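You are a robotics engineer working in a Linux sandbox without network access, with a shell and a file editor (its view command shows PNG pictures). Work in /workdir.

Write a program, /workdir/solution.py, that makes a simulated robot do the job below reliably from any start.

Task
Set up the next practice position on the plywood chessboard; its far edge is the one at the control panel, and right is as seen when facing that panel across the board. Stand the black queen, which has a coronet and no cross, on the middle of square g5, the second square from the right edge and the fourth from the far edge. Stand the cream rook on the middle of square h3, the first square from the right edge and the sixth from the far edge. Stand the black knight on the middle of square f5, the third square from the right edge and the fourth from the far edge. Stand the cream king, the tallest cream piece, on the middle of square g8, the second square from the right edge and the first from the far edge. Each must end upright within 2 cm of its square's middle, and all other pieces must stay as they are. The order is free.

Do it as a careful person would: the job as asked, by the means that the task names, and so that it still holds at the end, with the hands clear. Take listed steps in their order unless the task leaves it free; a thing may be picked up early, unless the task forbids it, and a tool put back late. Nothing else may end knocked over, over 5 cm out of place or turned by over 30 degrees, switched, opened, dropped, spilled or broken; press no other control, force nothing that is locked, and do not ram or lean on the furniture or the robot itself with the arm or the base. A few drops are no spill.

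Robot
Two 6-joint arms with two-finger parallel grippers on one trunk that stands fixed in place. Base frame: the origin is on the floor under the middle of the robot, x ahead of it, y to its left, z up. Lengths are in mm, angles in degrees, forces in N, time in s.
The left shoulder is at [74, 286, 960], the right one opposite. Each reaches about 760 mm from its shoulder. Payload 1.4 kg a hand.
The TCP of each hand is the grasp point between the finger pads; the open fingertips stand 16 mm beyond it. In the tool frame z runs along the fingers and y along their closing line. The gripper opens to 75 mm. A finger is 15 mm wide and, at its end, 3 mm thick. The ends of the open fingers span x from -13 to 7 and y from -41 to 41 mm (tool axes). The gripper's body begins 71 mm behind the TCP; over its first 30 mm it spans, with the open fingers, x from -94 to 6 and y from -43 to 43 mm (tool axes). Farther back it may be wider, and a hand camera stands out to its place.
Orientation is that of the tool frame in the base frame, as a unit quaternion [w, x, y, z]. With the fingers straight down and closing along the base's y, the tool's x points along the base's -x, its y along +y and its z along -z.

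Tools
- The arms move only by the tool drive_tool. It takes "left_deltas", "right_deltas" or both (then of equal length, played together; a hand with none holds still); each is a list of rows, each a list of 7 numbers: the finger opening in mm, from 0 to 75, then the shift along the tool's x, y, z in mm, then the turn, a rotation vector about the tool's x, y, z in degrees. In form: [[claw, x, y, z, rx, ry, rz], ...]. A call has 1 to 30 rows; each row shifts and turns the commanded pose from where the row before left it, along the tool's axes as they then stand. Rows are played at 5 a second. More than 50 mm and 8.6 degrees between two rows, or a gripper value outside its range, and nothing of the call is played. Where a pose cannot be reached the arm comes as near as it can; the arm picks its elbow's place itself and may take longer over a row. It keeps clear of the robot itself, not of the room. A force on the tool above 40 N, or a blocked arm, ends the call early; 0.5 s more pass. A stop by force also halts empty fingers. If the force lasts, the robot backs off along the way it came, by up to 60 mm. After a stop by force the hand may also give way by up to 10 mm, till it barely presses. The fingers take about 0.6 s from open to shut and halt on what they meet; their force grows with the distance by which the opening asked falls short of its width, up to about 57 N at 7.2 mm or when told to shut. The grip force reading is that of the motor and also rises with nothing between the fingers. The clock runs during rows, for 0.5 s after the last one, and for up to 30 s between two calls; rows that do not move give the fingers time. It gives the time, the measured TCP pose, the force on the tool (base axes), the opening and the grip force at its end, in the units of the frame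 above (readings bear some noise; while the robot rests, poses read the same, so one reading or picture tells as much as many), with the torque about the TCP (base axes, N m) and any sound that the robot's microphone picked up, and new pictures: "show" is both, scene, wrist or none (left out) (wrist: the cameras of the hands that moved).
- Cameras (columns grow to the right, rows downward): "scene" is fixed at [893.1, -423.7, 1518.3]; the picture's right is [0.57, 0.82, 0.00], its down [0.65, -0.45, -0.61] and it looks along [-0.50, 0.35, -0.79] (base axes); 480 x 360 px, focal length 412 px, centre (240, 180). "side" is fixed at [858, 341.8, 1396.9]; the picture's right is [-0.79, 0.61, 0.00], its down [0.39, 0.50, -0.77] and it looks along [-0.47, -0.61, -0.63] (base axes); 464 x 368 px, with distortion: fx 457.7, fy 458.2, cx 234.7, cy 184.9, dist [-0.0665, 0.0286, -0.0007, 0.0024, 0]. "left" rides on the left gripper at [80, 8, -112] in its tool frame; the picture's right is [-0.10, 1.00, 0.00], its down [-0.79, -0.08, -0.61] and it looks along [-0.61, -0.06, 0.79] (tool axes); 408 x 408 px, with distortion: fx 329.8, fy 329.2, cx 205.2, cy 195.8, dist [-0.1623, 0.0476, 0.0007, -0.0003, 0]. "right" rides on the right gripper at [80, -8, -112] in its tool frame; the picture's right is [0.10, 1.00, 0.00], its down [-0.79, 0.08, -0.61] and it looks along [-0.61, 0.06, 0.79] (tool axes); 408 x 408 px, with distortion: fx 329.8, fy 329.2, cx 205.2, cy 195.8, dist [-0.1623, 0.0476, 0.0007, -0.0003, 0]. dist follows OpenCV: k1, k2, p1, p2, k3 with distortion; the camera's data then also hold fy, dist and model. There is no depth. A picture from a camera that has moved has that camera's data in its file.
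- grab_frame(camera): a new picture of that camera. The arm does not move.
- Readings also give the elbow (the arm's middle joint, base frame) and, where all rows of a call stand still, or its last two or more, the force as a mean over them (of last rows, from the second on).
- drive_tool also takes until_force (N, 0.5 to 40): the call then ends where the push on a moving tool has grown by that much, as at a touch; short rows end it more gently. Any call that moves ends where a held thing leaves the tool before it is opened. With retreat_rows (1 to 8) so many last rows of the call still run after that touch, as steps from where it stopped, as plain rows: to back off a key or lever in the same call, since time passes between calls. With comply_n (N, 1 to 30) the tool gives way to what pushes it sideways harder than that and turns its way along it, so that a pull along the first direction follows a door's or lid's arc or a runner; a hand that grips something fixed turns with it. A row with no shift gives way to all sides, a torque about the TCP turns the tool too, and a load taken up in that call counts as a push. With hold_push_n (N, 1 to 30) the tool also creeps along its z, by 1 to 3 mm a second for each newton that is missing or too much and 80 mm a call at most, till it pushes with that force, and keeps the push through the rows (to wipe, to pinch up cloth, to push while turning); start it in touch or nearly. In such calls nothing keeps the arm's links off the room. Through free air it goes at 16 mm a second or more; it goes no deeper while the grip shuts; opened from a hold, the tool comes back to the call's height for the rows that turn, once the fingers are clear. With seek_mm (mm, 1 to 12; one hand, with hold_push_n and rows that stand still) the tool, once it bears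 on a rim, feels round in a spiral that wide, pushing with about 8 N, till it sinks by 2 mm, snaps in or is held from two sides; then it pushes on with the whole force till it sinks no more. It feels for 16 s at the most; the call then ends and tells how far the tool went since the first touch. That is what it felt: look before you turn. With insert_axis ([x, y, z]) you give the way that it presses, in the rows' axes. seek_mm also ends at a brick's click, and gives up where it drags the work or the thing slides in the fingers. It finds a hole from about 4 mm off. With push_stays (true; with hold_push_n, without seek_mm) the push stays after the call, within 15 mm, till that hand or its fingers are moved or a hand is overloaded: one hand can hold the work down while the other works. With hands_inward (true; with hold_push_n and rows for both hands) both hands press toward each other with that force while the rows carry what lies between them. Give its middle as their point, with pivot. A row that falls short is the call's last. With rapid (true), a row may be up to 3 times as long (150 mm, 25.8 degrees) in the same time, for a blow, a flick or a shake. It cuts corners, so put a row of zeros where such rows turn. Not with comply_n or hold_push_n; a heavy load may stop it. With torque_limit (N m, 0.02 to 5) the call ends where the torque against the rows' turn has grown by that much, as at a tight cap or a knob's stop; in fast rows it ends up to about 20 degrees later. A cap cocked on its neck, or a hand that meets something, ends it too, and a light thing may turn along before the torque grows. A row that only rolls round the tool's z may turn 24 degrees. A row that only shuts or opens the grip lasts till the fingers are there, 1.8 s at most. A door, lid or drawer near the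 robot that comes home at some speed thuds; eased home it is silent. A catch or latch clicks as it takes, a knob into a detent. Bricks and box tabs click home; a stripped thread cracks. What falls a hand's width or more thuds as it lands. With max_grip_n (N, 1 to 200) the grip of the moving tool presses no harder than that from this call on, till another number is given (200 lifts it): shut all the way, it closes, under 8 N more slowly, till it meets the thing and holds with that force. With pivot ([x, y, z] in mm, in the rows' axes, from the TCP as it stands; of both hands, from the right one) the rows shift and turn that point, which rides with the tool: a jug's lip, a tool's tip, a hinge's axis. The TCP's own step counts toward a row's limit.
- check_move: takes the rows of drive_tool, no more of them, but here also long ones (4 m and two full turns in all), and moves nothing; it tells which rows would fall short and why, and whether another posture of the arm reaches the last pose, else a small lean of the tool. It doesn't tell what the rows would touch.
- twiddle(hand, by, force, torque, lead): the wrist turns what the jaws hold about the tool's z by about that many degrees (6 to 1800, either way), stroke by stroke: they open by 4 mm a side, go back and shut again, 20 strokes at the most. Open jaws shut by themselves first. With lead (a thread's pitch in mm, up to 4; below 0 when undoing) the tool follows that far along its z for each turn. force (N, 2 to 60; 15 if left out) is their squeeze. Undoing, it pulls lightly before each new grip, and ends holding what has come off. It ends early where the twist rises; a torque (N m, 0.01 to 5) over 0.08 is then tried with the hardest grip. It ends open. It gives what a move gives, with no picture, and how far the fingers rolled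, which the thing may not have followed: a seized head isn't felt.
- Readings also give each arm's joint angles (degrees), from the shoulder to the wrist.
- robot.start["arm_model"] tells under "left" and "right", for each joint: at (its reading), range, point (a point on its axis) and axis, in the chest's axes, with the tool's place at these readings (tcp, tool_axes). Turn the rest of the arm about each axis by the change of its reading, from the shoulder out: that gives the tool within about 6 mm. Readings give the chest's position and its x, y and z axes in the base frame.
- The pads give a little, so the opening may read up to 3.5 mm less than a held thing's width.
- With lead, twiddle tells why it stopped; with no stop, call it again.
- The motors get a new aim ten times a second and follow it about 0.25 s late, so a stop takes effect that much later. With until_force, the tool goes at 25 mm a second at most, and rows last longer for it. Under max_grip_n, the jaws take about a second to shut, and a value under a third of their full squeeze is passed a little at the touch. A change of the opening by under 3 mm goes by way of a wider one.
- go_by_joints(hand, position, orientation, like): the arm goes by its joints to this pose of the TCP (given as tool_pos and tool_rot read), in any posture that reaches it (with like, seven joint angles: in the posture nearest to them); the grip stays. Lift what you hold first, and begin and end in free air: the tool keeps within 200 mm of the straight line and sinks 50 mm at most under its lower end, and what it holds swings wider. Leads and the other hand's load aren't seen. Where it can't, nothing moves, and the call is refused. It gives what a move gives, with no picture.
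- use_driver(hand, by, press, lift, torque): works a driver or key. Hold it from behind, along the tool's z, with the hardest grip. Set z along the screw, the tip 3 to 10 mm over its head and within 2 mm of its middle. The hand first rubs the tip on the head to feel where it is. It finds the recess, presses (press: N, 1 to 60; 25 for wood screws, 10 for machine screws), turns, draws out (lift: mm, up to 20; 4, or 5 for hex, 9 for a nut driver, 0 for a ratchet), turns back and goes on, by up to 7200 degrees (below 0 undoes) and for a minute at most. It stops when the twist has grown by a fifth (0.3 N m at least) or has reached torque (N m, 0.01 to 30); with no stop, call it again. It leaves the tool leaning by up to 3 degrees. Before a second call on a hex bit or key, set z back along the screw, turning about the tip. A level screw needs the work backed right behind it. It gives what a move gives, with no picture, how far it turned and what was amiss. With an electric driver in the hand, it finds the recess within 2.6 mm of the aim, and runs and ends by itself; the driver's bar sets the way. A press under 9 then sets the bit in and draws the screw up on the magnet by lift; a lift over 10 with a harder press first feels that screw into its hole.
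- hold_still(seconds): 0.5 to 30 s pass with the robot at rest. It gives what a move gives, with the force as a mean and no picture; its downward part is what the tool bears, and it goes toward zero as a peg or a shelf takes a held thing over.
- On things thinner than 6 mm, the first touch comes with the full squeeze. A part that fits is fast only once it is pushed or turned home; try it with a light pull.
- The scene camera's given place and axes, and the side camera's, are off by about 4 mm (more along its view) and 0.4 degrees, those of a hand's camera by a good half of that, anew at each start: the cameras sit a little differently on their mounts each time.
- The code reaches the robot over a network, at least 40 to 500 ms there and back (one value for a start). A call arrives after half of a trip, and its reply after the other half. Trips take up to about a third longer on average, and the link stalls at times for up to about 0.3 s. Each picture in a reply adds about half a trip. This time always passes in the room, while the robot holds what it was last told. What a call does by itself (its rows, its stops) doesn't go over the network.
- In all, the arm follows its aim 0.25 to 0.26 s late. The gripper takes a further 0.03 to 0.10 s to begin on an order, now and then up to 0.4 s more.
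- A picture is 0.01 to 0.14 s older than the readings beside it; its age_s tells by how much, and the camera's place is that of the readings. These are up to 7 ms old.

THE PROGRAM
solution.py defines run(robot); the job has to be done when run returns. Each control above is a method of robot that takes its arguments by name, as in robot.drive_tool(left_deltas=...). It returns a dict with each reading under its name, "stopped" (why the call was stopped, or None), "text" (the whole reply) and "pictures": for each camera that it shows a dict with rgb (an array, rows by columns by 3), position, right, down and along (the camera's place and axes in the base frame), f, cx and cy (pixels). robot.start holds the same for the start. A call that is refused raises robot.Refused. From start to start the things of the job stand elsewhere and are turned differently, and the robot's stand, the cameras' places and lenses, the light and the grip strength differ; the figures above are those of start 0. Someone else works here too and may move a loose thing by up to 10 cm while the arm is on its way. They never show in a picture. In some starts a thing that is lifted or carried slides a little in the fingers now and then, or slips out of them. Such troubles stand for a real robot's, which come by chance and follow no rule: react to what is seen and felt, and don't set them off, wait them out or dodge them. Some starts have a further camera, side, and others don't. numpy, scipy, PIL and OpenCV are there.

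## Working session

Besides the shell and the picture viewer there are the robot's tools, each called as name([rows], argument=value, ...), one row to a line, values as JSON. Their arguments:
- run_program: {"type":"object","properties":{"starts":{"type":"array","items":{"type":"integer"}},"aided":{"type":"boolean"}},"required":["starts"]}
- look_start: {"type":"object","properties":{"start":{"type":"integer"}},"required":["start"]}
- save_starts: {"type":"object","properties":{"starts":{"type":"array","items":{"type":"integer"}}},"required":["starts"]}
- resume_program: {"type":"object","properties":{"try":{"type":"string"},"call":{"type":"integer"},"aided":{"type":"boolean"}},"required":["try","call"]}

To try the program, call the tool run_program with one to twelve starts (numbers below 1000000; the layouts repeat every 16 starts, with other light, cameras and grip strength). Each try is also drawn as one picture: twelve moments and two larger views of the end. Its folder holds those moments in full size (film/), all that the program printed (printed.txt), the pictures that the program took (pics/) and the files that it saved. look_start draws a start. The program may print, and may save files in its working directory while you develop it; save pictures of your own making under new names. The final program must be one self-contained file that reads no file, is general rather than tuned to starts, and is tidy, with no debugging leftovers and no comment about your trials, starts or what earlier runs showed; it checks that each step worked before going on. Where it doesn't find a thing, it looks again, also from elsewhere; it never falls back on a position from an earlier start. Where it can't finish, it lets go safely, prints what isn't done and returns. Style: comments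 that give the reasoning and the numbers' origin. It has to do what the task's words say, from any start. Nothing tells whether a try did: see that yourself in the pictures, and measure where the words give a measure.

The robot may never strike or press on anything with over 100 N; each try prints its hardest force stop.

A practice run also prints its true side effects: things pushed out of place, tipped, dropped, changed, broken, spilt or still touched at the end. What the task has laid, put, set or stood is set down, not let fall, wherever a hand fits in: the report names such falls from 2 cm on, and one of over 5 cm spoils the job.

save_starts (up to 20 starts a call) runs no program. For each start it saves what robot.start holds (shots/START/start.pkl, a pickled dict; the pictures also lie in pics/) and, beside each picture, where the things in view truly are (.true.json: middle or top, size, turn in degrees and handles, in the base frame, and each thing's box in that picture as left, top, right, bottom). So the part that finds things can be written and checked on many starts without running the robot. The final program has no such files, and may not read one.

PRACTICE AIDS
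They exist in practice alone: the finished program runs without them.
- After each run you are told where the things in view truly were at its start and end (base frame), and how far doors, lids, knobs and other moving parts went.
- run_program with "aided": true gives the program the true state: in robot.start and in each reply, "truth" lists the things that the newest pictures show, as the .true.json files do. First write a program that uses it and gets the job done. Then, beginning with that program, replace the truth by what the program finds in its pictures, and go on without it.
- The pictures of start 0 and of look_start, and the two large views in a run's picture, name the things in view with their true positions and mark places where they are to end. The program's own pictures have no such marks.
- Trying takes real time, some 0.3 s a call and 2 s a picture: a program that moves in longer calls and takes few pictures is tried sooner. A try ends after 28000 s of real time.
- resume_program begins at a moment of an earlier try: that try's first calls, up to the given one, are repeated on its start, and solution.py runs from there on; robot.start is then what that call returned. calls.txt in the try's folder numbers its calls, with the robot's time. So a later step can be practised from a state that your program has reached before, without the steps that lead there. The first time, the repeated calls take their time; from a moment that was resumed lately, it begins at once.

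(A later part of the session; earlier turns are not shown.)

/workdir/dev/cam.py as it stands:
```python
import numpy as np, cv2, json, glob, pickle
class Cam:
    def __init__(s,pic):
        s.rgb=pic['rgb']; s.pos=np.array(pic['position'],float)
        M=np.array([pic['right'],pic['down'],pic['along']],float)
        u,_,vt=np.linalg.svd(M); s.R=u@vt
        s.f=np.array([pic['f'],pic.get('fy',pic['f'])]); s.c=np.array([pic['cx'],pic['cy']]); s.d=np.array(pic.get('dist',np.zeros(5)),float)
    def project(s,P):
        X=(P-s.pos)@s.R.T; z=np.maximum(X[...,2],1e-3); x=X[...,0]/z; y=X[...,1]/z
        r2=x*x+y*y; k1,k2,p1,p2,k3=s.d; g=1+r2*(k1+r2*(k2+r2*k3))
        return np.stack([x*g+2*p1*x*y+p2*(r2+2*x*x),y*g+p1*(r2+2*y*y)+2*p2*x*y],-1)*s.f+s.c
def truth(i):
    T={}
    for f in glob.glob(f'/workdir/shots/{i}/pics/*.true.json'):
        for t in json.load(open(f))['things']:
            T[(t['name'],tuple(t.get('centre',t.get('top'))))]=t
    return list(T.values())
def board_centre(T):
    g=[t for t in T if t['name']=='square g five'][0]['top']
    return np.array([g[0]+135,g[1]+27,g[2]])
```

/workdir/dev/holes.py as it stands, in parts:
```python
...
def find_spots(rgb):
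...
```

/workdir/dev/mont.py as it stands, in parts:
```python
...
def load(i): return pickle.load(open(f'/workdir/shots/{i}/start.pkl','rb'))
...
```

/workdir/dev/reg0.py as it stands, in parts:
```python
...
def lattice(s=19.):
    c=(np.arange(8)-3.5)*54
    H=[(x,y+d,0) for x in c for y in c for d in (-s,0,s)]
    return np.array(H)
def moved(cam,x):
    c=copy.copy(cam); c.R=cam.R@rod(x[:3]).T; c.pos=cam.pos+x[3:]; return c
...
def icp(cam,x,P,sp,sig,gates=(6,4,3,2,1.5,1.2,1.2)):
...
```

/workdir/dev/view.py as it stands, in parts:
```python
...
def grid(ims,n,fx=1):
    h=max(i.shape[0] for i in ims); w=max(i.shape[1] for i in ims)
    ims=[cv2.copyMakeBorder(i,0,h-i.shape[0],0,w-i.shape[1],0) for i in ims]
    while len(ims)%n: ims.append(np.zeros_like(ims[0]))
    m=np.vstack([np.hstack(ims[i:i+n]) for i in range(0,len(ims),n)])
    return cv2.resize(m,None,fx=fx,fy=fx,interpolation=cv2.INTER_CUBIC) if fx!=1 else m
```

```bash
cd /workdir; python3 - <<'E'
import sys; sys.path.insert(0,'dev')
from reg0 import *; from mont import *; from view import grid
ims=[]
for i in range(16,56):
    s=load(i); T=truth(i)
    print(i,board_centre(T),'side' in s['pictures'],s['pictures']['scene']['rgb'].shape[:2],s['pictures']['right']['rgb'].shape[:2],s['pictures']['right']['f'],end=' | ' if i%2==0 else '\n')
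    ims.append(cv2.resize(gam(s['pictures']['scene']['rgb'],0.7)[:,:,::-1],(240,180),interpolation=cv2.INTER_AREA))
cv2.imwrite('v/a.png',grid(ims,7))
# rim marks
acc={}
for i in range(16):
  s=load(i); o0=board_centre(truth(i))
  for cn in ('scene','side'):
    cam=Cam(s['pictures'][cn]); sp=find_spots(cam.rgb); P=lattice(19.7)+o0; sig=np.r_[np.radians([.5,.5,.5]),5,5,5]
    rs=[icp(cam,np.r_[0,0,0,a,b,0.],P,sp,sig,gates=(3,2,1.5,1.2,1.2)) for a in (-8,0,8) for b in (-12,-6,0,6,12)]
    x,sc,rms,_=max(rs,key=lambda r:r[1]); c=moved(cam,x)
    ray=cv2.undistortPoints(sp[:,None,:2].copy(),np.array([[c.f[0],0,c.c[0]],[0,c.f[1],c.c[1]],[0,0,1]]),c.d)[:,0]
    ray=np.c_[ray,np.ones(len(ray))]@c.R; W=c.pos+ray*((o0[2]-6-c.pos[2])/ray[:,2])[:,None]-o0
    for w,k in zip(W,sp[:,2]):
        g=np.round(w[:2]/139.5)
        if k>0.15 and abs(g).max()==2 and np.abs(w[:2]-g*139.5).max()<5: acc.setdefault(tuple(g),[]).append(w[:2])
for k,v in sorted(acc.items()): print(np.array(k),len(v),np.median(v,0).round(1),np.std(v,0).round(1))
E
```

```text
16 [ 750. -100.  791.] True (360, 480) (408, 408) 329.8 | 17 [ 750. -100.  791.] True (360, 480) (408, 408) 329.8
18 [ 750. -150.  791.] True (360, 480) (408, 408) 329.8 | 19 [ 750. -100.  791.] True (360, 480) (408, 408) 329.8
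20 [ 750. -150.  791.] True (360, 480) (408, 408) 329.8 | 21 [ 750. -100.  791.] True (360, 480) (408, 408) 329.8
22 [ 750. -150.  791.] True (360, 480) (408, 408) 329.8 | 23 [ 750. -150.  791.] True (360, 480) (408, 408) 329.8
24 [ 750. -150.  791.] True (360, 480) (408, 408) 329.8 | 25 [ 750. -100.  791.] True (360, 480) (408, 408) 329.8
26 [ 750. -150.  791.] True (360, 480) (408, 408) 329.8 | 27 [ 750. -150.  791.] True (360, 480) (408, 408) 329.8
28 [ 750. -150.  791.] True (360, 480) (408, 408) 329.8 | 29 [ 750. -150.  791.] True (360, 480) (408, 408) 329.8
30 [ 750. -150.  791.] True (360, 480) (408, 408) 329.8 | 31 [ 750. -150.  791.] True (360, 480) (408, 408) 329.8
32 [ 750. -100.  791.] True (360, 480) (408, 408) 329.8 | 33 [ 750. -100.  791.] True (360, 480) (408, 408) 329.8
34 [ 750. -150.  791.] True (360, 480) (408, 408) 329.8 | 35 [ 750. -100.  791.] True (360, 480) (408, 408) 329.8
36 [ 750. -150.  791.] True (360, 480) (408, 408) 329.8 | 37 [ 750. -100.  791.] True (360, 480) (408, 408) 329.8
38 [ 750. -150.  791.] True (360, 480) (408, 408) 329.8 | 39 [ 750. -150.  791.] True (360, 480) (408, 408) 329.8
40 [ 750. -150.  791.] True (360, 480) (408, 408) 329.8 | 41 [ 750. -100.  791.] True (360, 480) (408, 408) 329.8
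42 [ 750. -150.  791.] True (360, 480) (408, 408) 329.8 | 43 [ 750. -150.  791.] True (360, 480) (408, 408) 329.8
44 [ 750. -150.  791.] True (360, 480) (408, 408) 329.8 | 45 [ 750. -150.  791.] True (360, 480) (408, 408) 329.8
46 [ 750. -150.  791.] True (360, 480) (408, 408) 329.8 | 47 [ 750. -150.  791.] True (360, 480) (408, 408) 329.8
48 [ 750. -100.  791.] True (360, 480) (408, 408) 329.8 | 49 [ 750. -100.  791.] True (360, 480) (408, 408) 329.8
50 [ 750. -150.  791.] True (360, 480) (408, 408) 329.8 | 51 [ 750. -100.  791.] True (360, 480) (408, 408) 329.8
52 [ 750. -150.  791.] True (360, 480) (408, 408) 329.8 | 53 [ 750. -100.  791.] True (360, 480) (408, 408) 329.8
54 [ 750. -150.  791.] True (360, 480) (408, 408) 329.8 | 55 [ 750. -150.  791.] True (360, 480) (408, 408) 329.8
[-2. -2.] 24 [-278.6 -280.4] [1.3 1.2]
[-2. -1.] 30 [-279.9 -140.7] [1. 2.]
[-2. -0.] 32 [-279.5    1.1] [1.1 1.7]
[-2.  1.] 32 [-280.   140.4] [1.  2.2]
[-2.  2.] 20 [-279.6  281.4] [1.3 1.8]
[-1. -2.] 22 [-139.4 -279.8] [1.  1.7]
[-1.  2.] 22 [-139.5  279.2] [0.9 1.5]
[ 1. -2.] 2 [ 139.7 -278. ] [0.2 0.1]
[1. 2.] 7 [140.9 278.9] [0.9 1. ]
[ 2. -2.] 2 [ 281.5 -278.9] [0.5 0.2]
[ 2. -1.] 2 [ 280.4 -137.5] [0.3 0.1]
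[2. 0.] 5 [281.5   2.3] [1.  2.1]
[2. 1.] 4 [281.2 141. ] [1.1 2.8]
```

View /workdir/v/a.png

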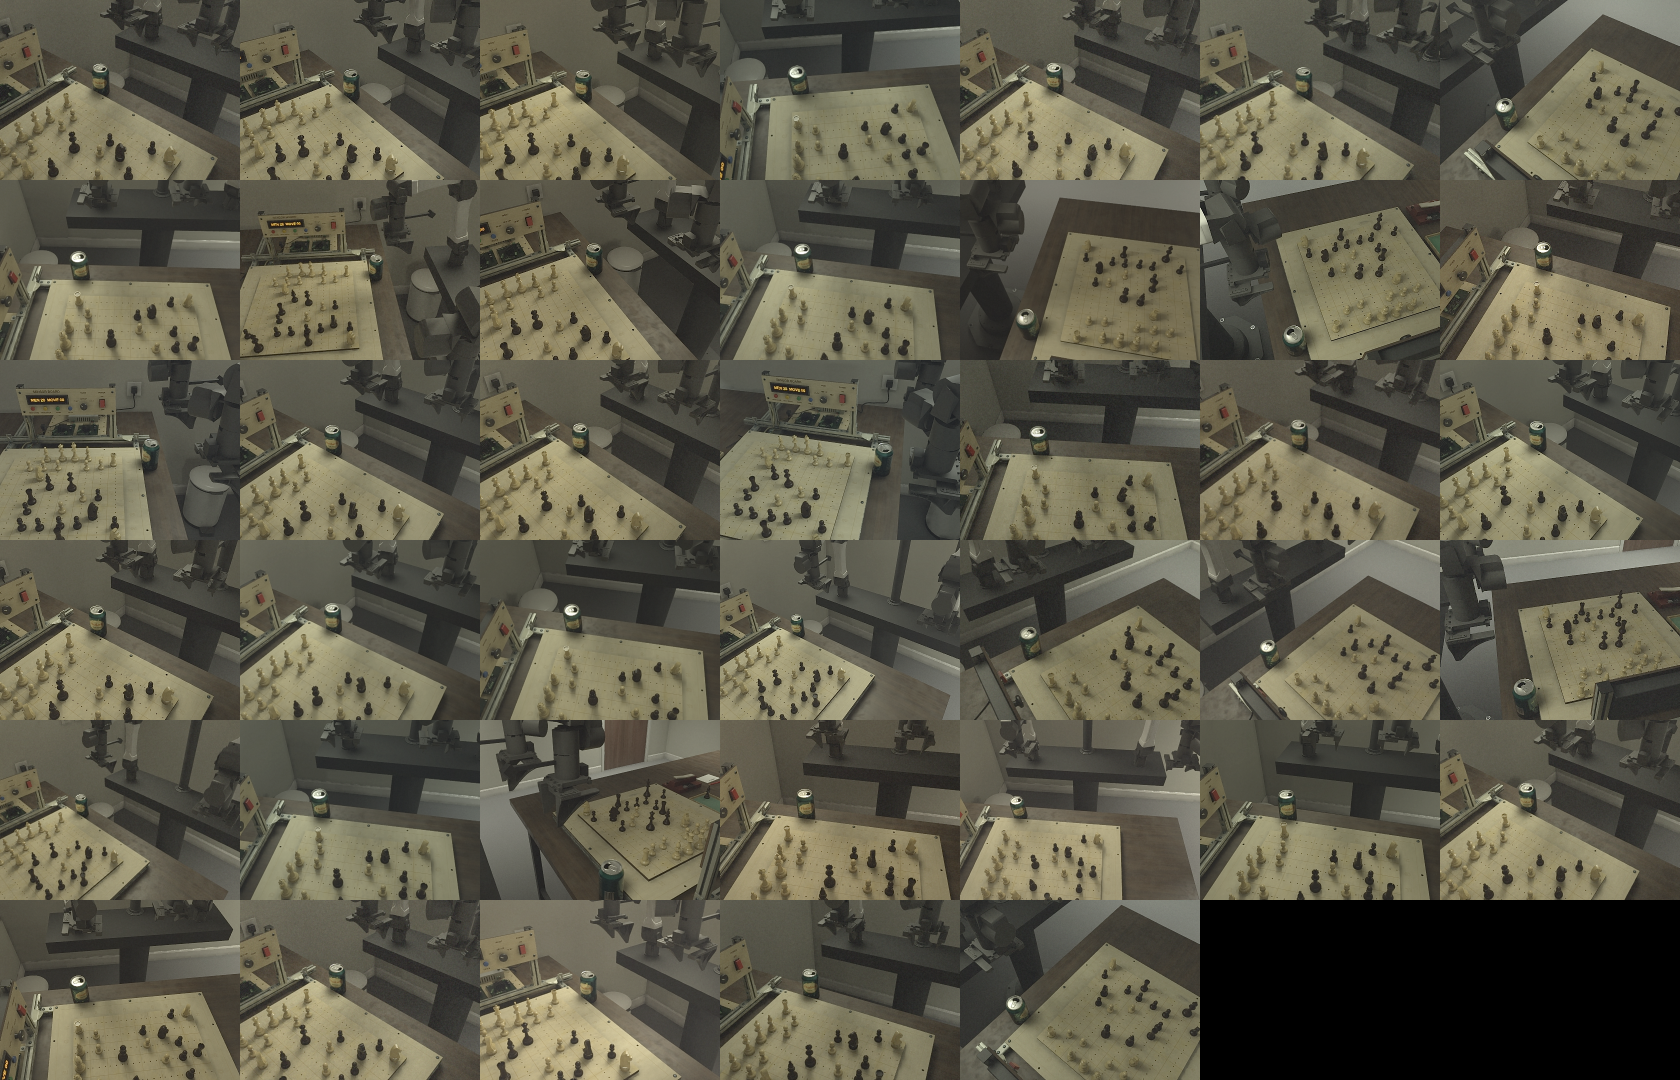

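```bash
cd /workdir; mkdir -p parts; cat > parts/10_head.py <<'E'
"""Move four chess pieces to their squares on the plywood board.

The joint readings miss the true hand by millimetres and degrees, so everything
is measured against the board: its drilled holes fix the pose of each picture,
and the pieces are found by fitting their outlines to several such pictures.

Unless stated otherwise, lengths are mm and poses are in the board frame: origin
in the middle of the playing surface, x from the right edge (file h) to the left
edge, y from the far edge (rank 8, at the control panel) to the near edge, z up.
"""
import copy
import heapq
import itertools

import cv2
import numpy as np
from scipy import ndimage
from scipy.spatial import cKDTree
from scipy.spatial.transform import Rotation

# Colour, kind, name of the square, its count from the right and the far edge.
JOBS = [("black", "queen", "g5", 2, 4), ("cream", "rook", "h3", 1, 6),
        ("black", "knight", "f5", 3, 4), ("cream", "king", "g8", 2, 1)]

# The board's own build, measured in pictures of it: 8 x 8 squares on a sheet
# that lies on a wider deck, three holes along the file in every square, and
# screws and holes round the deck's rim.
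SQUARE, HOLE_STEP = 54.0, 19.7
HALF_FIELD, HALF_DECK, DECK_Z, TABLE_Z = 4 * SQUARE, 290.0, -6.0, -41.0
MIDDLES = (np.arange(8) - 3.5) * SQUARE
MARKS = np.array(
    [(x, y + d, 0.0) for x in MIDDLES for y in MIDDLES for d in (-HOLE_STEP, 0, HOLE_STEP)]
    + [(x, y, DECK_Z) for x in (-280, 280) for y in (-280, -140, 0, 140, 280)]
    + [(x, y, DECK_Z) for x in (-140, 140) for y in (-280, 280)])
# Lowest and highest corners of the control panel and of the rail under it.
FIXTURES = np.array([[(-185, -385, -41), (185, -315, 235)], [(-345, -360, -41), (345, -325, 15)]], float)

UP = np.array([0.0, 0.0, 1.0])


class Trouble(Exception):
    """A step did not work out; the message says what was seen or felt."""


# ---------------------------------------------------------------- geometry

def turn(rotation_vector):
    return cv2.Rodrigues(np.asarray(rotation_vector, float))[0]


def turn_vector(matrix):
    return Rotation.from_matrix(matrix).as_rotvec()


def about_z(degrees):
    return turn(UP * np.radians(degrees))


def cross_matrix(v):
    return np.array([[0, -v[2], v[1]], [v[2], 0, -v[0]], [-v[1], v[0], 0]])


def box_corners(low, high):
    return np.array(list(itertools.product(*zip(low, high))), float)


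class Pose:
    """A place `p` and the axes `R` (as columns) of one frame in another."""

    def __init__(self, p, R=None):
        self.p = np.array(p, float)
        self.R = np.eye(3) if R is None else np.array(R, float)

    def __matmul__(self, other):
        return Pose(self.apply(other.p), self.R @ other.R)

    def apply(self, points):
        return points @ self.R.T + self.p

    def inverse(self):
        return Pose(-self.p @ self.R, self.R.T)

    def shifted(self, shift):
        return Pose(self.p + shift, self.R)

    def nudged(self, twist):
        """Turned about its own origin by twist[:3] (rad), shifted by twist[3:]."""
        return Pose(self.p + twist[3:], turn(twist[:3]) @ self.R)

    def twist_to(self, other):
        return np.r_[turn_vector(other.R @ self.R.T), other.p - self.p]


def spread(degrees, mm):
    """Covariance of a twist with these standard deviations (scalars or per axis)."""
    return np.diag(np.r_[np.radians(degrees) * np.ones(3), mm * np.ones(3)] ** 2)


# ---------------------------------------------------------------- cameras

class Camera:
    """One picture with its lens and pose."""

    def __init__(self, picture):
        self.rgb = np.asarray(picture["rgb"])
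        self.shape = self.rgb.shape[:2]
        # The given axes are rounded; take the nearest true rotation.
        u, _, vt = np.linalg.svd(np.array([picture[k] for k in ("right", "down", "along")], float).T)
        self.pose = Pose(picture["position"], u @ vt)
        self.focal = np.array([picture["f"], picture.get("fy", picture["f"])], float)
        self.centre = np.array([picture["cx"], picture["cy"]], float)
        self.dist = np.array(picture.get("dist", np.zeros(5)), float)

    def at(self, pose):
        moved = copy.copy(self)
        moved.pose = pose
        return moved

    def local(self, points):
        return (points - self.pose.p) @ self.pose.R

    def pixels(self, local):
        """Pixels of points in camera axes. The lens formula holds only near the
        field of view, so points far outside are drawn in to 56 degrees."""
        depth = np.maximum(local[..., 2], np.hypot(local[..., 0], local[..., 1]) / 1.5 + 1e-6)
        x, y = local[..., 0] / depth, local[..., 1] / depth
        k1, k2, p1, p2, k3 = self.dist
        r2 = x * x + y * y
        gain = 1 + r2 * (k1 + r2 * (k2 + r2 * k3))
        return np.stack([x * gain + 2 * p1 * x * y + p2 * (r2 + 2 * x * x),
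                         y * gain + p1 * (r2 + 2 * y * y) + 2 * p2 * x * y], -1) * self.focal + self.centre

    def project(self, points):
        return self.pixels(self.local(points))

    def inside(self, uv):
        return (uv >= 0).all(-1) & (uv[..., 0] <= self.shape[1] - 1) & (uv[..., 1] <= self.shape[0] - 1)

    def ground(self, height):
        """Where each pixel's ray meets the level plane; far away if it does not."""
        lens = np.array([[self.focal[0], 0, self.centre[0]], [0, self.focal[1], self.centre[1]], [0, 0, 1]])
        uv = np.mgrid[:self.shape[0], :self.shape[1]][::-1].reshape(2, -1).T.astype(np.float32)
        rays = cv2.undistortPoints(np.ascontiguousarray(uv[:, None]), lens, self.dist)[:, 0]
        rays = np.c_[rays, np.ones(len(rays))] @ self.pose.R.T
        length = (height - self.pose.p[2]) / np.minimum(rays[:, 2], -1e-4)
        return (self.pose.p[:2] + rays[:, :2] * length[:, None]).reshape(*self.shape, 2)

    def covered_by(self, solids, margin):
        """Mask of the pixels within `margin` pixels of some convex point sets."""
        mask = np.zeros(self.shape, np.uint8)
        for points in solids:
            local = self.local(points)
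            if (local[:, 2] > 0).any():
                cv2.fillConvexPoly(mask, cv2.convexHull(np.rint(self.pixels(local)).astype(np.int32)), 1)
        return cv2.dilate(mask, np.ones((2 * margin + 1,) * 2, np.uint8)) > 0


def sample(image, uv):
    """Bilinear values of an image at pixels (..., 2); zero outside."""
    return ndimage.map_coordinates(image, [uv[..., 1], uv[..., 0]], order=1, prefilter=False)


def brightness(rgb):
    """Mean of red and green, in which plywood is brightest against the rest."""
    return rgb[..., :2].astype(np.float32).mean(2)


def yellowness(rgb):
    """Log of red over blue: it follows the material and hardly the shading."""
    smooth = cv2.GaussianBlur(rgb.astype(np.float32), (0, 0), 0.7) + 3
    return np.log(smooth[..., 0] / smooth[..., 2])


def find_spots(rgb):
    """Small dark spots on a light ground, as rows of (column, row, weight)."""
    grey = brightness(rgb)
    contrast = np.zeros_like(grey)
    # A 3 mm hole is 1 to 10 pixels wide; it must be darker than all of a ring round it.
    for radius, blur in ((2, 0.6), (3, 0.8), (5, 1.0), (8, 1.3)):
        smooth = cv2.GaussianBlur(grey, (0, 0), blur)
        ring = cv2.circle(np.zeros((2 * radius + 1,) * 2, np.uint8), (radius, radius), radius, 1, 1)
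        around = cv2.erode(smooth, ring, borderType=cv2.BORDER_REPLICATE)
        contrast = np.maximum(contrast, (around - smooth) / (around + 10))
    smooth = cv2.GaussianBlur(grey, (0, 0), 0.7)
    ground = cv2.morphologyEx(smooth, cv2.MORPH_CLOSE, np.ones((11, 11), np.uint8))
    peaks = ((contrast > 0.04) & (smooth <= cv2.erode(smooth, np.ones((5, 5), np.uint8)))
             & (ground > 0.35 * np.percentile(smooth, 92)))
    padded = np.pad(smooth, 6, mode="edge")
    offsets = np.mgrid[-6:7, -6:7][::-1]
    spots = []
    for v, u in np.argwhere(peaks[3:-3, 3:-3]) + 3:
        # Centre of the part that is darker than 60 % of the way up to the ring.
        patch, c = padded[v:v + 13, u:u + 13], contrast[v, u]
        level = patch[6, 6] + 0.6 * c * (patch[6, 6] + 10) / (1 - c)
        labels = cv2.connectedComponents((patch < level).astype(np.uint8), connectivity=4)[1]
        mass = (labels == labels[6, 6]) * (level - patch)
        spots.append([*((u, v) + (offsets * mass).sum((1, 2)) / mass.sum()), min(c / 0.2, 1.0)])
    return np.array(spots).reshape(-1, 3)


def fit_marks(camera, spots, twist, prior):
    """Pull a camera pose onto the spots nearest to the board's marks.

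    Returns a score (about the number of marks hit, less the surprise under the
    prior information matrix), the twist and the information the marks gave."""
    score, gained = 0.0, np.zeros((6, 6))
    for gate in (5, 3, 2, 1.5, 1.2, 1.2):  # pixels, narrowing as the fit settles
        moved = camera.at(camera.pose.nudged(twist))
        uv = moved.project(MARKS)
        seen = np.flatnonzero(moved.inside(uv))
        if len(seen) < 3 or len(spots) < 3:
            return -np.inf, twist, gained
        miss, nearest = cKDTree(spots[:, :2]).query(uv[seen])
        close = miss < 1.5 * gate
        seen, miss, found = seen[close], miss[close], spots[nearest[close]]
        slope = np.stack([(camera.at(moved.pose.nudged(step)).project(MARKS[seen]) - uv[seen]) / step.sum()
                          for step in np.diag([1e-4] * 3 + [1e-2] * 3)], -1)
        weight = np.sqrt(found[:, 2] / (1 + (2 * miss / gate) ** 2)) / (0.35 * gate)
        rows = (slope * weight[:, None, None]).reshape(-1, 6)
        errors = ((found[:, :2] - uv[seen]) * weight[:, None]).ravel()
        gained = rows.T @ rows
        twist = twist + np.linalg.solve(gained + prior, rows.T @ errors - prior @ twist)
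        score = (found[:, 2] * np.exp(-miss ** 2)).sum()
    return score - 0.25 * twist @ prior @ twist, twist, gained


def register(camera, covariance, tries):
    """Find the camera's true pose near its given one, from the board's holes.

    The holes nearly repeat every 18 mm, so many poses drawn from `covariance`
    are rated first and the best are fitted. Returns as fit_marks does."""
    spots = find_spots(camera.rgb)
    heat = np.zeros(camera.shape, np.float32)
    heat[tuple(np.rint(spots[:, 1::-1]).astype(int).clip(0, np.array(camera.shape) - 1).T)] = spots[:, 2]
    heat = cv2.GaussianBlur(heat, (0, 0), 2.0) - cv2.GaussianBlur(heat, (0, 0), 7.0)
    local = camera.local(MARKS)
    marks = MARKS[np.hypot(local[:, 0], local[:, 1]) < 1.2 * local[:, 2]] - camera.pose.p

    def rate(twists):
        axes = Rotation.from_rotvec(twists[:, :3]).as_matrix() @ camera.pose.R
        return np.concatenate([
            sample(heat, camera.pixels((marks - twists[i:i + 2000, None, 3:]) @ axes[i:i + 2000])).sum(1)
            for i in range(0, len(twists), 2000)])

    random, root = np.random.default_rng(0), np.linalg.cholesky(covariance)
    twists = 1.2 * random.standard_normal((tries, 6)) @ root.T
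    twists = twists[np.argsort(-rate(twists))[:tries // 80]]
    for scale in (0.25, 0.08):
        near = twists[:, None] + scale * random.standard_normal((len(twists), 24, 6)) @ root.T
        near[:, 0] = twists
        rating = rate(near.reshape(-1, 6)).reshape(len(twists), -1)
        twists = near[np.arange(len(near)), rating.argmax(1)][np.argsort(-rating.max(1))]
    prior = np.linalg.inv(covariance)
    return max((fit_marks(camera, spots, twist, prior) for twist in [np.zeros(6), *twists[:tries // 600 + 3]]),
               key=lambda fit: fit[0])


def outline_board(cameras):
    """Rough pose of the board in the base frame, from the deck's light outline."""
    maps = []
    for camera in cameras:
        grey, yellow = cv2.GaussianBlur(brightness(camera.rgb), (0, 0), 1.0), yellowness(camera.rgb)
        # Plywood is both lighter and yellower than the table, floor and walls.
        value = grey * np.clip(yellow - np.percentile(yellow, 20), 0, None)
        value = np.clip(value / np.percentile(value, 95), 0, 1) ** 0.5
        maps.append(np.clip(6 * (value - 0.55), -1, 1).astype(np.float32))
    cell = 5.0
    grid = np.stack(np.meshgrid(np.arange(100, 1400, cell), np.arange(-800, 800, cell), indexing="ij"), -1)
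    span = np.stack(np.meshgrid(*[np.arange(-92, 93) * cell] * 2, indexing="ij"), -1)
    best = (-np.inf, None)
    # Wood within 30 mm inside the outline, and none within 30 mm outside it.
    for height in np.arange(650, 920, 8.0):
        points = np.dstack([grid, np.full(grid.shape[:2], height)])
        plan = sum(sample(wood, camera.project(points)) for wood, camera in zip(maps, cameras))
        for yaw in range(-44, 45, 2):
            beyond = np.abs(span @ about_z(yaw)[:2, :2]).max(-1) - HALF_DECK
            pattern = (-np.sign(beyond) * np.clip(1 - np.abs(beyond) / 30, 0, 1)).astype(np.float32)
            match = cv2.filter2D(plan, -1, pattern, borderType=cv2.BORDER_CONSTANT)
            at = np.unravel_index(match.argmax(), match.shape)
            if match[at] > best[0]:
                best = (match[at], Pose([*grid[at], height - DECK_Z], about_z(yaw)))
    return best[1]
E
cat > dev/build.py <<'E'
import glob,sys
src=''.join(open(f).read().rstrip('\n')+'\n\n\n' for f in sorted(glob.glob('/workdir/parts/*.py'))).rstrip('\n')+'\n'
open('/workdir/dev/sol.py','w').write(src)
if len(sys.argv)>1:
    extra=''.join('\n\n'+open(f).read() for f in sys.argv[1:] if f!='final')
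    open('/workdir/solution.py','w').write(src+extra)
E
python3 dev/build.py; cat > dev/t3.py <<'E'
import sys,time; sys.path.insert(0,'/workdir/dev')
from sol import *; from mont import load; from cam import truth, board_centre
np.set_printoptions(precision=1,suppress=True,linewidth=200)
for i in range(int(sys.argv[1]),56,2):
    s=load(i); o=board_centre(truth(i)); t=time.time()
    c=Camera(s['pictures']['scene']); B=outline_board([c]); t1=time.time()-t
    cb=c.at(B.inverse()@c.pose)
    lever=np.eye(6); lever[3:,:3]=-cross_matrix(cb.pose.p)
    cov=lever@spread(np.array([.4,.4,1.5]),12)@lever.T+spread(.3,4)
    sc,tw,H=register(cb,cov,20000)
    B2=c.pose@cb.pose.nudged(tw).inverse()
    print(i,B.p-o,np.degrees(turn_vector(B.R))[2].round(),'| %.0f'%sc,B2.p-o,np.degrees(turn_vector(B2.R)),'%.1f %.1f'%(t1,time.time()-t-t1))
E
export OMP_NUM_THREADS=1; (python3 dev/t3.py 0 > /tmp/a & python3 dev/t3.py 1 > /tmp/b; wait; paste /tmp/a /tmp/b | sed 's/  */ /g')
```

```text
0 [ 5. -5. 1.] 0.0 | 92 [ 5.3 -0.9 -6.1] [-0.3 -0.2 -0.7] 14.6 1.5	1 [-80. -5. 9.] 0.0 | 92 [-54.6 -1.6 0.7] [0.2 0. 0.1] 15.6 1.5
2 [ 0. 5. 17.] 0.0 | 61 [-1.5 2.3 6.3] [-0.2 0.4 0.2] 16.2 0.8	3 [10. 10. 17.] 2.0 | 77 [-0.7 -0.5 1.7] [-0.1 0. 0. ] 16.7 0.8
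4 [ 5. -10. 17.] 0.0 | 103 [-0.7 -5.1 0.9] [-0.2 0. 0.4] 10.8 0.8	5 [-65. 115. -87.] 0.0 | 46 [-52.5 109.2 -5.5] [-0.2 -0. 0.1] 11.3 0.8
6 [10. 10. 17.] 0.0 | 56 [ 0.4 3.2 -0.6] [ 0. 0. -0.2] 11.7 0.9	7 [-20. 75. -71.] 0.0 | 73 [ 6.9 49.5 -3.4] [-0.2 -0.3 -0.3] 12.1 1.1
8 [10. -5. 1.] 0.0 | 71 [-1.3 -4.7 -9.8] [-0.1 -0.5 -0.4] 14.1 1.3	9 [0. 5. 9.] 2.0 | 57 [-8.5 -0.6 -3.2] [-0.2 0.2 0.2] 14.0 1.1
10 [-270. 0. 9.] 2.0 | 36 [-265.1 5.8 -0.6] [-0. -0.1 -0.1] 17.1 1.3	11 [ -5. 10. -15.] 0.0 | 92 [ 7.6 -6.8 0.5] [-0.3 0. -0.3] 15.8 1.7
12 [ 0. -5. 9.] 0.0 | 108 [-1. 1.5 -1.6] [-0.2 -0. -0.2] 17.6 1.5	13 [ 5. -5. 9.] 0.0 | 99 [ 4. 0.8 -4.1] [-0.2 -0.2 -0.2] 17.3 1.4
14 [-5. -5. 17.] 0.0 | 91 [-7. 3.2 1.8] [ 0.1 0.5 -0.1] 17.2 1.0	15 [ 5. 0. 17.] 0.0 | 78 [-2.5 -3.8 3.6] [-0.1 0. -0.1] 17.3 1.0
16 [ 0. -5. 9.] 0.0 | 65 [-1.9 -4.6 3.6] [-0.3 -0.1 0. ] 15.5 1.3	17 [ -85. -145. -111.] 0.0 | 4 [-103.9 -171.3 -86.8] [-0.3 0.1 0.5] 15.4 1.0
18 [ -95. -190. -135.] 0.0 | 5 [-100.8 -186.6 -188.4] [ 0.4 -0.4 -0.6] 14.4 0.9	19 [ 0. -5. 9.] 0.0 | 77 [-2.3 -3. 1.5] [-0.3 -0.3 0.3] 12.8 1.3
20 [0. 0. 9.] 0.0 | 65 [-5. -3.5 -3.4] [-0.2 -0.1 -0. ] 13.0 1.0	21 [0. 5. 9.] 0.0 | 51 [-6. -2.4 -0.2] [-0.1 0.2 -0.2] 13.5 0.9
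22 [-85. -5. 9.] 0.0 | 83 [-58.6 1.7 -4.4] [-0. -0. 0.2] 16.8 1.4	23 [-285. -10. 1.] 2.0 | 43 [-275.3 -3.9 -6.8] [-0.2 -0. 0.2] 16.2 1.3
24 [ -5. -25. -7.] 2.0 | 76 [-3.2 -4.2 2.7] [-0.4 0.2 0. ] 16.7 1.5	25 [ -65. -150. -127.] 2.0 | 7 [ -38. -152.6 -110.6] [-0.5 -0.2 0.5] 17.2 1.4
26 [10. -5. 9.] 0.0 | 66 [ 0.3 -5. -4.4] [-0.2 -0.2 0.2] 16.1 1.5	27 [-10. 35. -31.] 0.0 | 76 [ 0.6 2.1 -5. ] [-0. 0.2 0.1] 17.7 1.4
28 [ 0. 15. -7.] 0.0 | 126 [ 2.5 6.8 -5.7] [ 0.1 -0.1 0.1] 15.5 1.0	29 [5. 0. 9.] 0.0 | 76 [ 3. 1.7 -0.1] [-0.1 -0.1 0.1] 15.5 0.9
30 [ -30. -200. -135.] 0.0 | 9 [ -3.7 -212.8 -100.6] [-0.6 0.3 -0.1] 15.6 1.5	31 [5. 5. 9.] 0.0 | 67 [2. 1.7 2. ] [ 0.1 -0.1 0. ] 12.7 0.9
32 [ -85. -140. -119.] 0.0 | 4 [ -90.4 -145.4 -130.8] [ 0.1 -0.3 0.3] 15.4 1.2	33 [-5. 5. 1.] 2.0 | 106 [ 1.5 1. -2.4] [0.3 0.1 0. ] 14.6 1.1
34 [ 0. -10. 17.] 0.0 | 71 [-5.5 -8. 2.7] [-0.3 0.3 -0.2] 12.0 0.8	35 [0. 0. 1.] 0.0 | 50 [-4.8 -2.9 -8.5] [ 0.1 -0.3 -0.2] 11.8 0.8
36 [5. 0. 9.] 0.0 | 72 [-1.7 -7.9 -2.9] [-0.1 -0.2 0. ] 11.2 0.8	37 [0. 0. 1.] 0.0 | 69 [-0.7 -2.1 -3.7] [-0.1 0.1 0.1] 11.6 0.9
38 [10. 5. 9.] 0.0 | 54 [-0.3 -0.5 -3.8] [ 0.1 -0.4 -0.1] 11.4 0.8	39 [15. 5. 17.] 2.0 | 64 [5.7 0.5 1.7] [ 0.1 -0.3 0.6] 11.6 0.8
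40 [10. 15. 9.] 0.0 | 75 [ 3.3 4.2 -2.6] [ 0.2 -0.4 -0.4] 14.0 1.3	41 [10. 0. 9.] 2.0 | 79 [ 4.5 -1. -1.6] [ 0.1 -0.3 0.1] 12.1 1.3
42 [-75. -5. 17.] 0.0 | 68 [-54.6 2.2 1.6] [ 0.4 0.1 -0. ] 14.9 1.2	43 [0. 5. 1.] 0.0 | 108 [ 2.5 2.8 -0.8] [0.1 0. 0.2] 13.9 1.0
44 [10. 25. 17.] 2.0 | 42 [-3.2 -0.1 -3.3] [-0.1 -0. 0.1] 15.2 1.2	45 [10. -5. 9.] 0.0 | 60 [ 4.2 -2.4 -1.2] [-0.1 -0.1 0.1] 15.2 1.2
46 [-15. -15. 17.] 0.0 | 56 [-0.4 0.2 5. ] [0.4 0. 0.1] 15.6 1.3	47 [ 5. 5. 17.] 0.0 | 74 [-1.2 2.8 4.4] [-0.2 0.3 -0.2] 16.6 1.3
48 [-60. 5. 17.] 0.0 | 65 [-49. 0.5 4.1] [ 0.1 -0.1 0.2] 15.4 1.2	49 [10. 0. 9.] 0.0 | 70 [ 4.4 -0.2 4. ] [-0. -0.1 0.2] 15.6 1.2
50 [20. 10. 17.] 2.0 | 62 [ 7.1 -2.1 -0.1] [-0.2 -0. 0.2] 13.4 1.2	51 [-65. -10. 17.] 0.0 | 79 [-52.6 -4.5 3.7] [-0.2 0.2 -0.1] 15.1 0.9
52 [ 0. 10. 9.] 2.0 | 60 [-6.1 0. -2. ] [-0.1 0.4 0.2] 14.2 1.3	53 [-110. -200. -119.] 2.0 | 6 [ -90.5 -194.1 -127.9] [ 0.1 -0.1 -0.2] 14.9 0.9
54 [10. 5. 9.] 0.0 | 65 [-1.6 -1.2 -2.1] [-0. -0.2 0. ] 13.1 0.8	55 [ 0. -5. 17.] 0.0 | 115 [-0.2 -2. 6.4] [-0.1 0.1 0.2] 14.7 0.9
```

```bash
cd /workdir; python3 - <<'E'
s=open('parts/10_head.py').read()
s=s[:s.index('def outline_board')]
s=s.replace('''    def ground(self, height):
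        """Where each pixel's ray meets the level plane; far away if it does not."""
        lens = np.array([[self.focal[0], 0, self.centre[0]], [0, self.focal[1], self.centre[1]], [0, 0, 1]])
        uv = np.mgrid[:self.shape[0], :self.shape[1]][::-1].reshape(2, -1).T.astype(np.float32)
        rays = cv2.undistortPoints(np.ascontiguousarray(uv[:, None]), lens, self.dist)[:, 0]
        rays = np.c_[rays, np.ones(len(rays))] @ self.pose.R.T
        length = (height - self.pose.p[2]) / np.minimum(rays[:, 2], -1e-4)
        return (self.pose.p[:2] + rays[:, :2] * length[:, None]).reshape(*self.shape, 2)
''','''    def ground(self, uv, height):
        """Where the rays of pixels (..., 2) meet a level plane; far away if they do not."""
        lens = np.array([[self.focal[0], 0, self.centre[0]], [0, self.focal[1], self.centre[1]], [0, 0, 1]])
        rays = cv2.undistortPoints(np.array(uv, float).reshape(-1, 1, 2), lens, self.dist)[:, 0]
        rays = np.c_[rays, np.ones(len(rays))] @ self.pose.R.T
        length = (height - self.pose.p[2]) / np.minimum(rays[:, 2], -1e-4)
        return (self.pose.p[:2] + rays[:, :2] * length[:, None]).reshape(uv.shape)
''')
s+='''def find_board(camera):
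    """The board's pose in the base frame as one camera sees it, and the fit's score.

    The rows of holes run along the files, which leaves a half turn open. The
    goal squares lie at the right edge and the arms reach only the nearer half
    of the board, so the right edge is the one that faces the robot."""
    spots = find_spots(camera.rgb)
    if len(spots) < 20:
        return -np.inf, None
    # At the true height and heading the spots, dropped onto the plane, repeat
    # every square across the files and every third of a square along them.
    yaws, periods = np.arange(-89.5, 90, 0.5), np.array([SQUARE, SQUARE / 3])
    axes = np.array([about_z(yaw)[:2, :2] for yaw in yaws])
    guesses = []
    for height in np.arange(600, 950, 4.0):
        plan = camera.ground(spots[:, :2], height) @ axes
        waves = (spots[:, 2:] * np.exp(2j * np.pi * plan / periods)).sum(1)
        k = np.abs(waves).prod(1).argmax()
        guesses.append((np.abs(waves[k]).prod(), height, yaws[k], np.angle(waves[k]) / (2 * np.pi) * periods))
    fits = []
    for _, height, yaw, phase in sorted(guesses, key=lambda guess: -guess[0])[:3]:
        # Which row is which: a mark in view counts for a place if it is hit and
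        # a little against it if not. The board's middle lies between two files
        # and between two holes.
        steps = np.mgrid[4:24, -45:45].reshape(2, -1).T + 0.5
        middles = np.c_[phase + steps * periods, np.full(len(steps), height)] @ about_z(yaw).T
        uv = camera.project(middles[:, None] + MARKS @ about_z(yaw).T)
        miss, nearest = cKDTree(spots[:, :2]).query(uv, distance_upper_bound=4)
        hits = np.r_[spots[:, 2], 0][nearest] ** 0.5 * np.exp(-(miss / 2) ** 2)
        rating = ((hits - 0.15) * camera.inside(uv) * np.where(MARKS[:, 2] < 0, 3, 1)).sum(1)
        board = Pose(middles[rating.argmax()], about_z(yaw))
        seen = camera.at(board.inverse() @ camera.pose)
        # What is still open: a few mm of the board, and the camera's mounting.
        lever = np.eye(6)
        lever[3:, :3] = -cross_matrix(seen.pose.p)
        score, twist, _ = register(seen, lever @ spread(0.5, 6) @ lever.T, 3000)
        board = camera.pose @ seen.pose.nudged(twist).inverse()
        # The board is level; any slope found is the camera's own error.
        fits.append((score, Pose(board.p, about_z(np.degrees(turn_vector(board.R)[2])))))
    return max(fits, key=lambda fit: fit[0])
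'''
open('parts/10_head.py','w').write(s)
E
python3 dev/build.py; cat > dev/t3.py <<'E'
import sys,time; sys.path.insert(0,'/workdir/dev')
from sol import *; from mont import load; from cam import truth, board_centre
np.set_printoptions(precision=0,suppress=True,linewidth=200)
for i in range(int(sys.argv[1]),56,2):
    s=load(i); o=board_centre(truth(i)); t=time.time(); r=[]
    for n in ('scene','side'):
        sc,B=find_board(Camera(s['pictures'][n])); r.append('%.0f %s %.1f'%(sc,B.p-o,np.degrees(turn_vector(B.R))[2]))
    print(i,' / '.join(r),'%.1fs'%(time.time()-t))
E
export OMP_NUM_THREADS=1; (python3 dev/t3.py 0 > /tmp/a & python3 dev/t3.py 1 > /tmp/b; wait; paste /tmp/a /tmp/b | sed 's/  */ /g')
```

```text
0 92 [ 5. -1. -6.] -0.7 / 64 [ 1. -2. -3.] 0.1 3.8s	1 98 [-1. -2. 1.] 0.1 / 31 [-2. 2. -5.] 0.1 3.8s
2 62 [-2. 2. 6.] 0.2 / 69 [2. 4. 2.] 0.3 2.8s	3 78 [-1. -1. 2.] 0.0 / 56 [-3. -3. 1.] 0.1 3.6s
4 103 [-1. -5. 1.] 0.4 / 85 [1. 0. 1.] 0.0 5.5s	5 73 [ 2. 1. -5.] 0.1 / 72 [-1. 2. -1.] -0.2 5.0s
6 56 [ 0. 3. -1.] -0.2 / 85 [-1. 3. -2.] 0.2 4.9s	7 90 [ 7. -5. -3.] -0.3 / 68 [ 1. -4. -5.] 0.2 5.2s
8 72 [ -1. -5. -10.] -0.4 / 58 [-5. -5. 5.] 0.3 3.8s	9 58 [-9. -1. -3.] 0.2 / 89 [-4. -2. -2.] 0.1 4.0s
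10 52 [5. 5. 0.] -0.1 / -inf [-530. 640. -7.] 0.0 3.5s	11 93 [ 8. -7. 1.] -0.3 / 77 [-1. -4. -2.] 0.2 6.0s
12 108 [-1. 2. -2.] -0.2 / 63 [-2. -4. 2.] 0.1 3.7s	13 99 [ 4. 1. -4.] -0.2 / 56 [ 4. -0. -1.] 0.2 5.1s
14 91 [-7. 3. 2.] -0.1 / 101 [-3. 1. -4.] -0.1 6.0s	15 78 [-2. -4. 4.] -0.1 / 35 [ 7. -2. -4.] 0.1 6.6s
16 65 [-2. -5. 4.] 0.0 / 76 [2. 0. 4.] -0.1 4.9s	17 60 [-4. -4. -6.] -0.0 / 37 [-3. -4. -2.] 0.1 5.5s
18 53 [ 3. -5. -6.] -0.1 / 73 [-2. 2. 1.] 0.0 5.2s	19 77 [-2. -3. 2.] 0.3 / 74 [-3. 2. 1.] 0.0 5.5s
20 65 [-5. -4. -3.] -0.0 / 94 [ 0. -3. 0.] -0.1 5.1s	21 49 [-6. -2. -0.] -0.2 / 86 [-1. -1. 1.] 0.3 5.3s
22 93 [-5. 2. -4.] 0.2 / 83 [ 1. -2. -7.] 0.1 4.8s	23 62 [-5. -3. -6.] 0.2 / 60 [-2. 0. -2.] 0.0 4.0s
24 77 [-3. -4. 3.] 0.0 / 61 [-0. 0. 4.] 0.0 5.5s	25 60 [-1. -1. -3.] 0.4 / 93 [-3. -4. 2.] 0.1 5.2s
26 66 [ 0. -5. -4.] 0.2 / 39 [-1. -1. 3.] 0.1 5.2s	27 79 [ 1. 2. -5.] 0.1 / 83 [-1. 3. -3.] -0.3 5.0s
28 125 [ 3. 7. -6.] 0.1 / 51 [-3. -1. -3.] -0.0 6.2s	29 76 [ 3. 2. -0.] 0.1 / 67 [-0. -1. 1.] -0.2 6.5s
30 82 [-5. 4. -3.] 0.0 / 57 [-0. -1. -2.] 0.2 5.2s	31 67 [2. 2. 2.] -0.0 / 80 [-2. -1. 1.] 0.2 4.8s
32 63 [ 1. -9. -6.] 0.3 / 39 [ 1. 0. -5.] -0.2 4.4s	33 107 [ 2. 1. -2.] 0.0 / 71 [-2. -1. -5.] 0.1 4.1s
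34 72 [-6. -8. 3.] -0.2 / 77 [ 2. 2. -3.] -0.4 5.0s	35 50 [-5. -3. -9.] -0.2 / 70 [2. 1. 3.] 0.2 4.4s
36 72 [-2. -8. -3.] 0.0 / 74 [-5. 2. -1.] 0.0 4.0s	37 69 [-1. -2. -4.] 0.1 / 101 [-1. -6. -2.] -0.1 4.6s
38 55 [-0. -1. -4.] -0.1 / 48 [ 2. 2. -4.] -0.2 3.7s	39 65 [6. 0. 2.] 0.6 / 100 [ 2. -5. -1.] -0.2 5.1s
40 76 [ 3. 4. -3.] -0.4 / 59 [-0. -0. -2.] 0.1 4.5s	41 80 [ 5. -1. -2.] 0.1 / 56 [-1. -1. -1.] 0.1 4.8s
42 80 [-1. 2. 2.] 0.0 / 60 [-1. -0. 0.] -0.0 3.9s	43 108 [ 2. 3. -1.] 0.2 / 69 [ 4. -5. -1.] 0.1 5.6s
44 44 [-3. -0. -4.] 0.1 / 61 [ 0. -2. 0.] 0.0 3.7s	45 61 [ 4. -2. -1.] 0.1 / 49 [-6. 0. -4.] -0.1 4.6s
46 57 [-0. 0. 5.] 0.1 / 39 [ 2. -1. -2.] -0.0 4.9s	47 74 [-1. 3. 4.] -0.2 / 37 [-4. 1. -2.] 0.1 4.5s
48 70 [5. 1. 5.] 0.2 / 92 [-3. 2. 1.] 0.1 6.6s	49 70 [ 4. -0. 4.] 0.2 / 52 [0. 2. 3.] 0.0 4.2s
50 63 [ 7. -2. -0.] 0.2 / 93 [ 1. 1. -2.] -0.1 3.9s	51 84 [ 1. -5. 4.] -0.1 / 60 [4. 0. 3.] -0.1 4.9s
52 61 [-6. 0. -2.] 0.2 / 37 [ 0. -2. -2.] 0.0 5.3s	53 44 [ -9. -10. -1.] -0.1 / 63 [-3. 2. -0.] 0.2 5.7s
54 65 [-2. -1. -2.] 0.0 / 75 [4. 1. 3.] 0.3 5.0s	55 115 [-0. -2. 6.] 0.2 / 58 [ 6. -3. 4.] 0.1 4.2s
```

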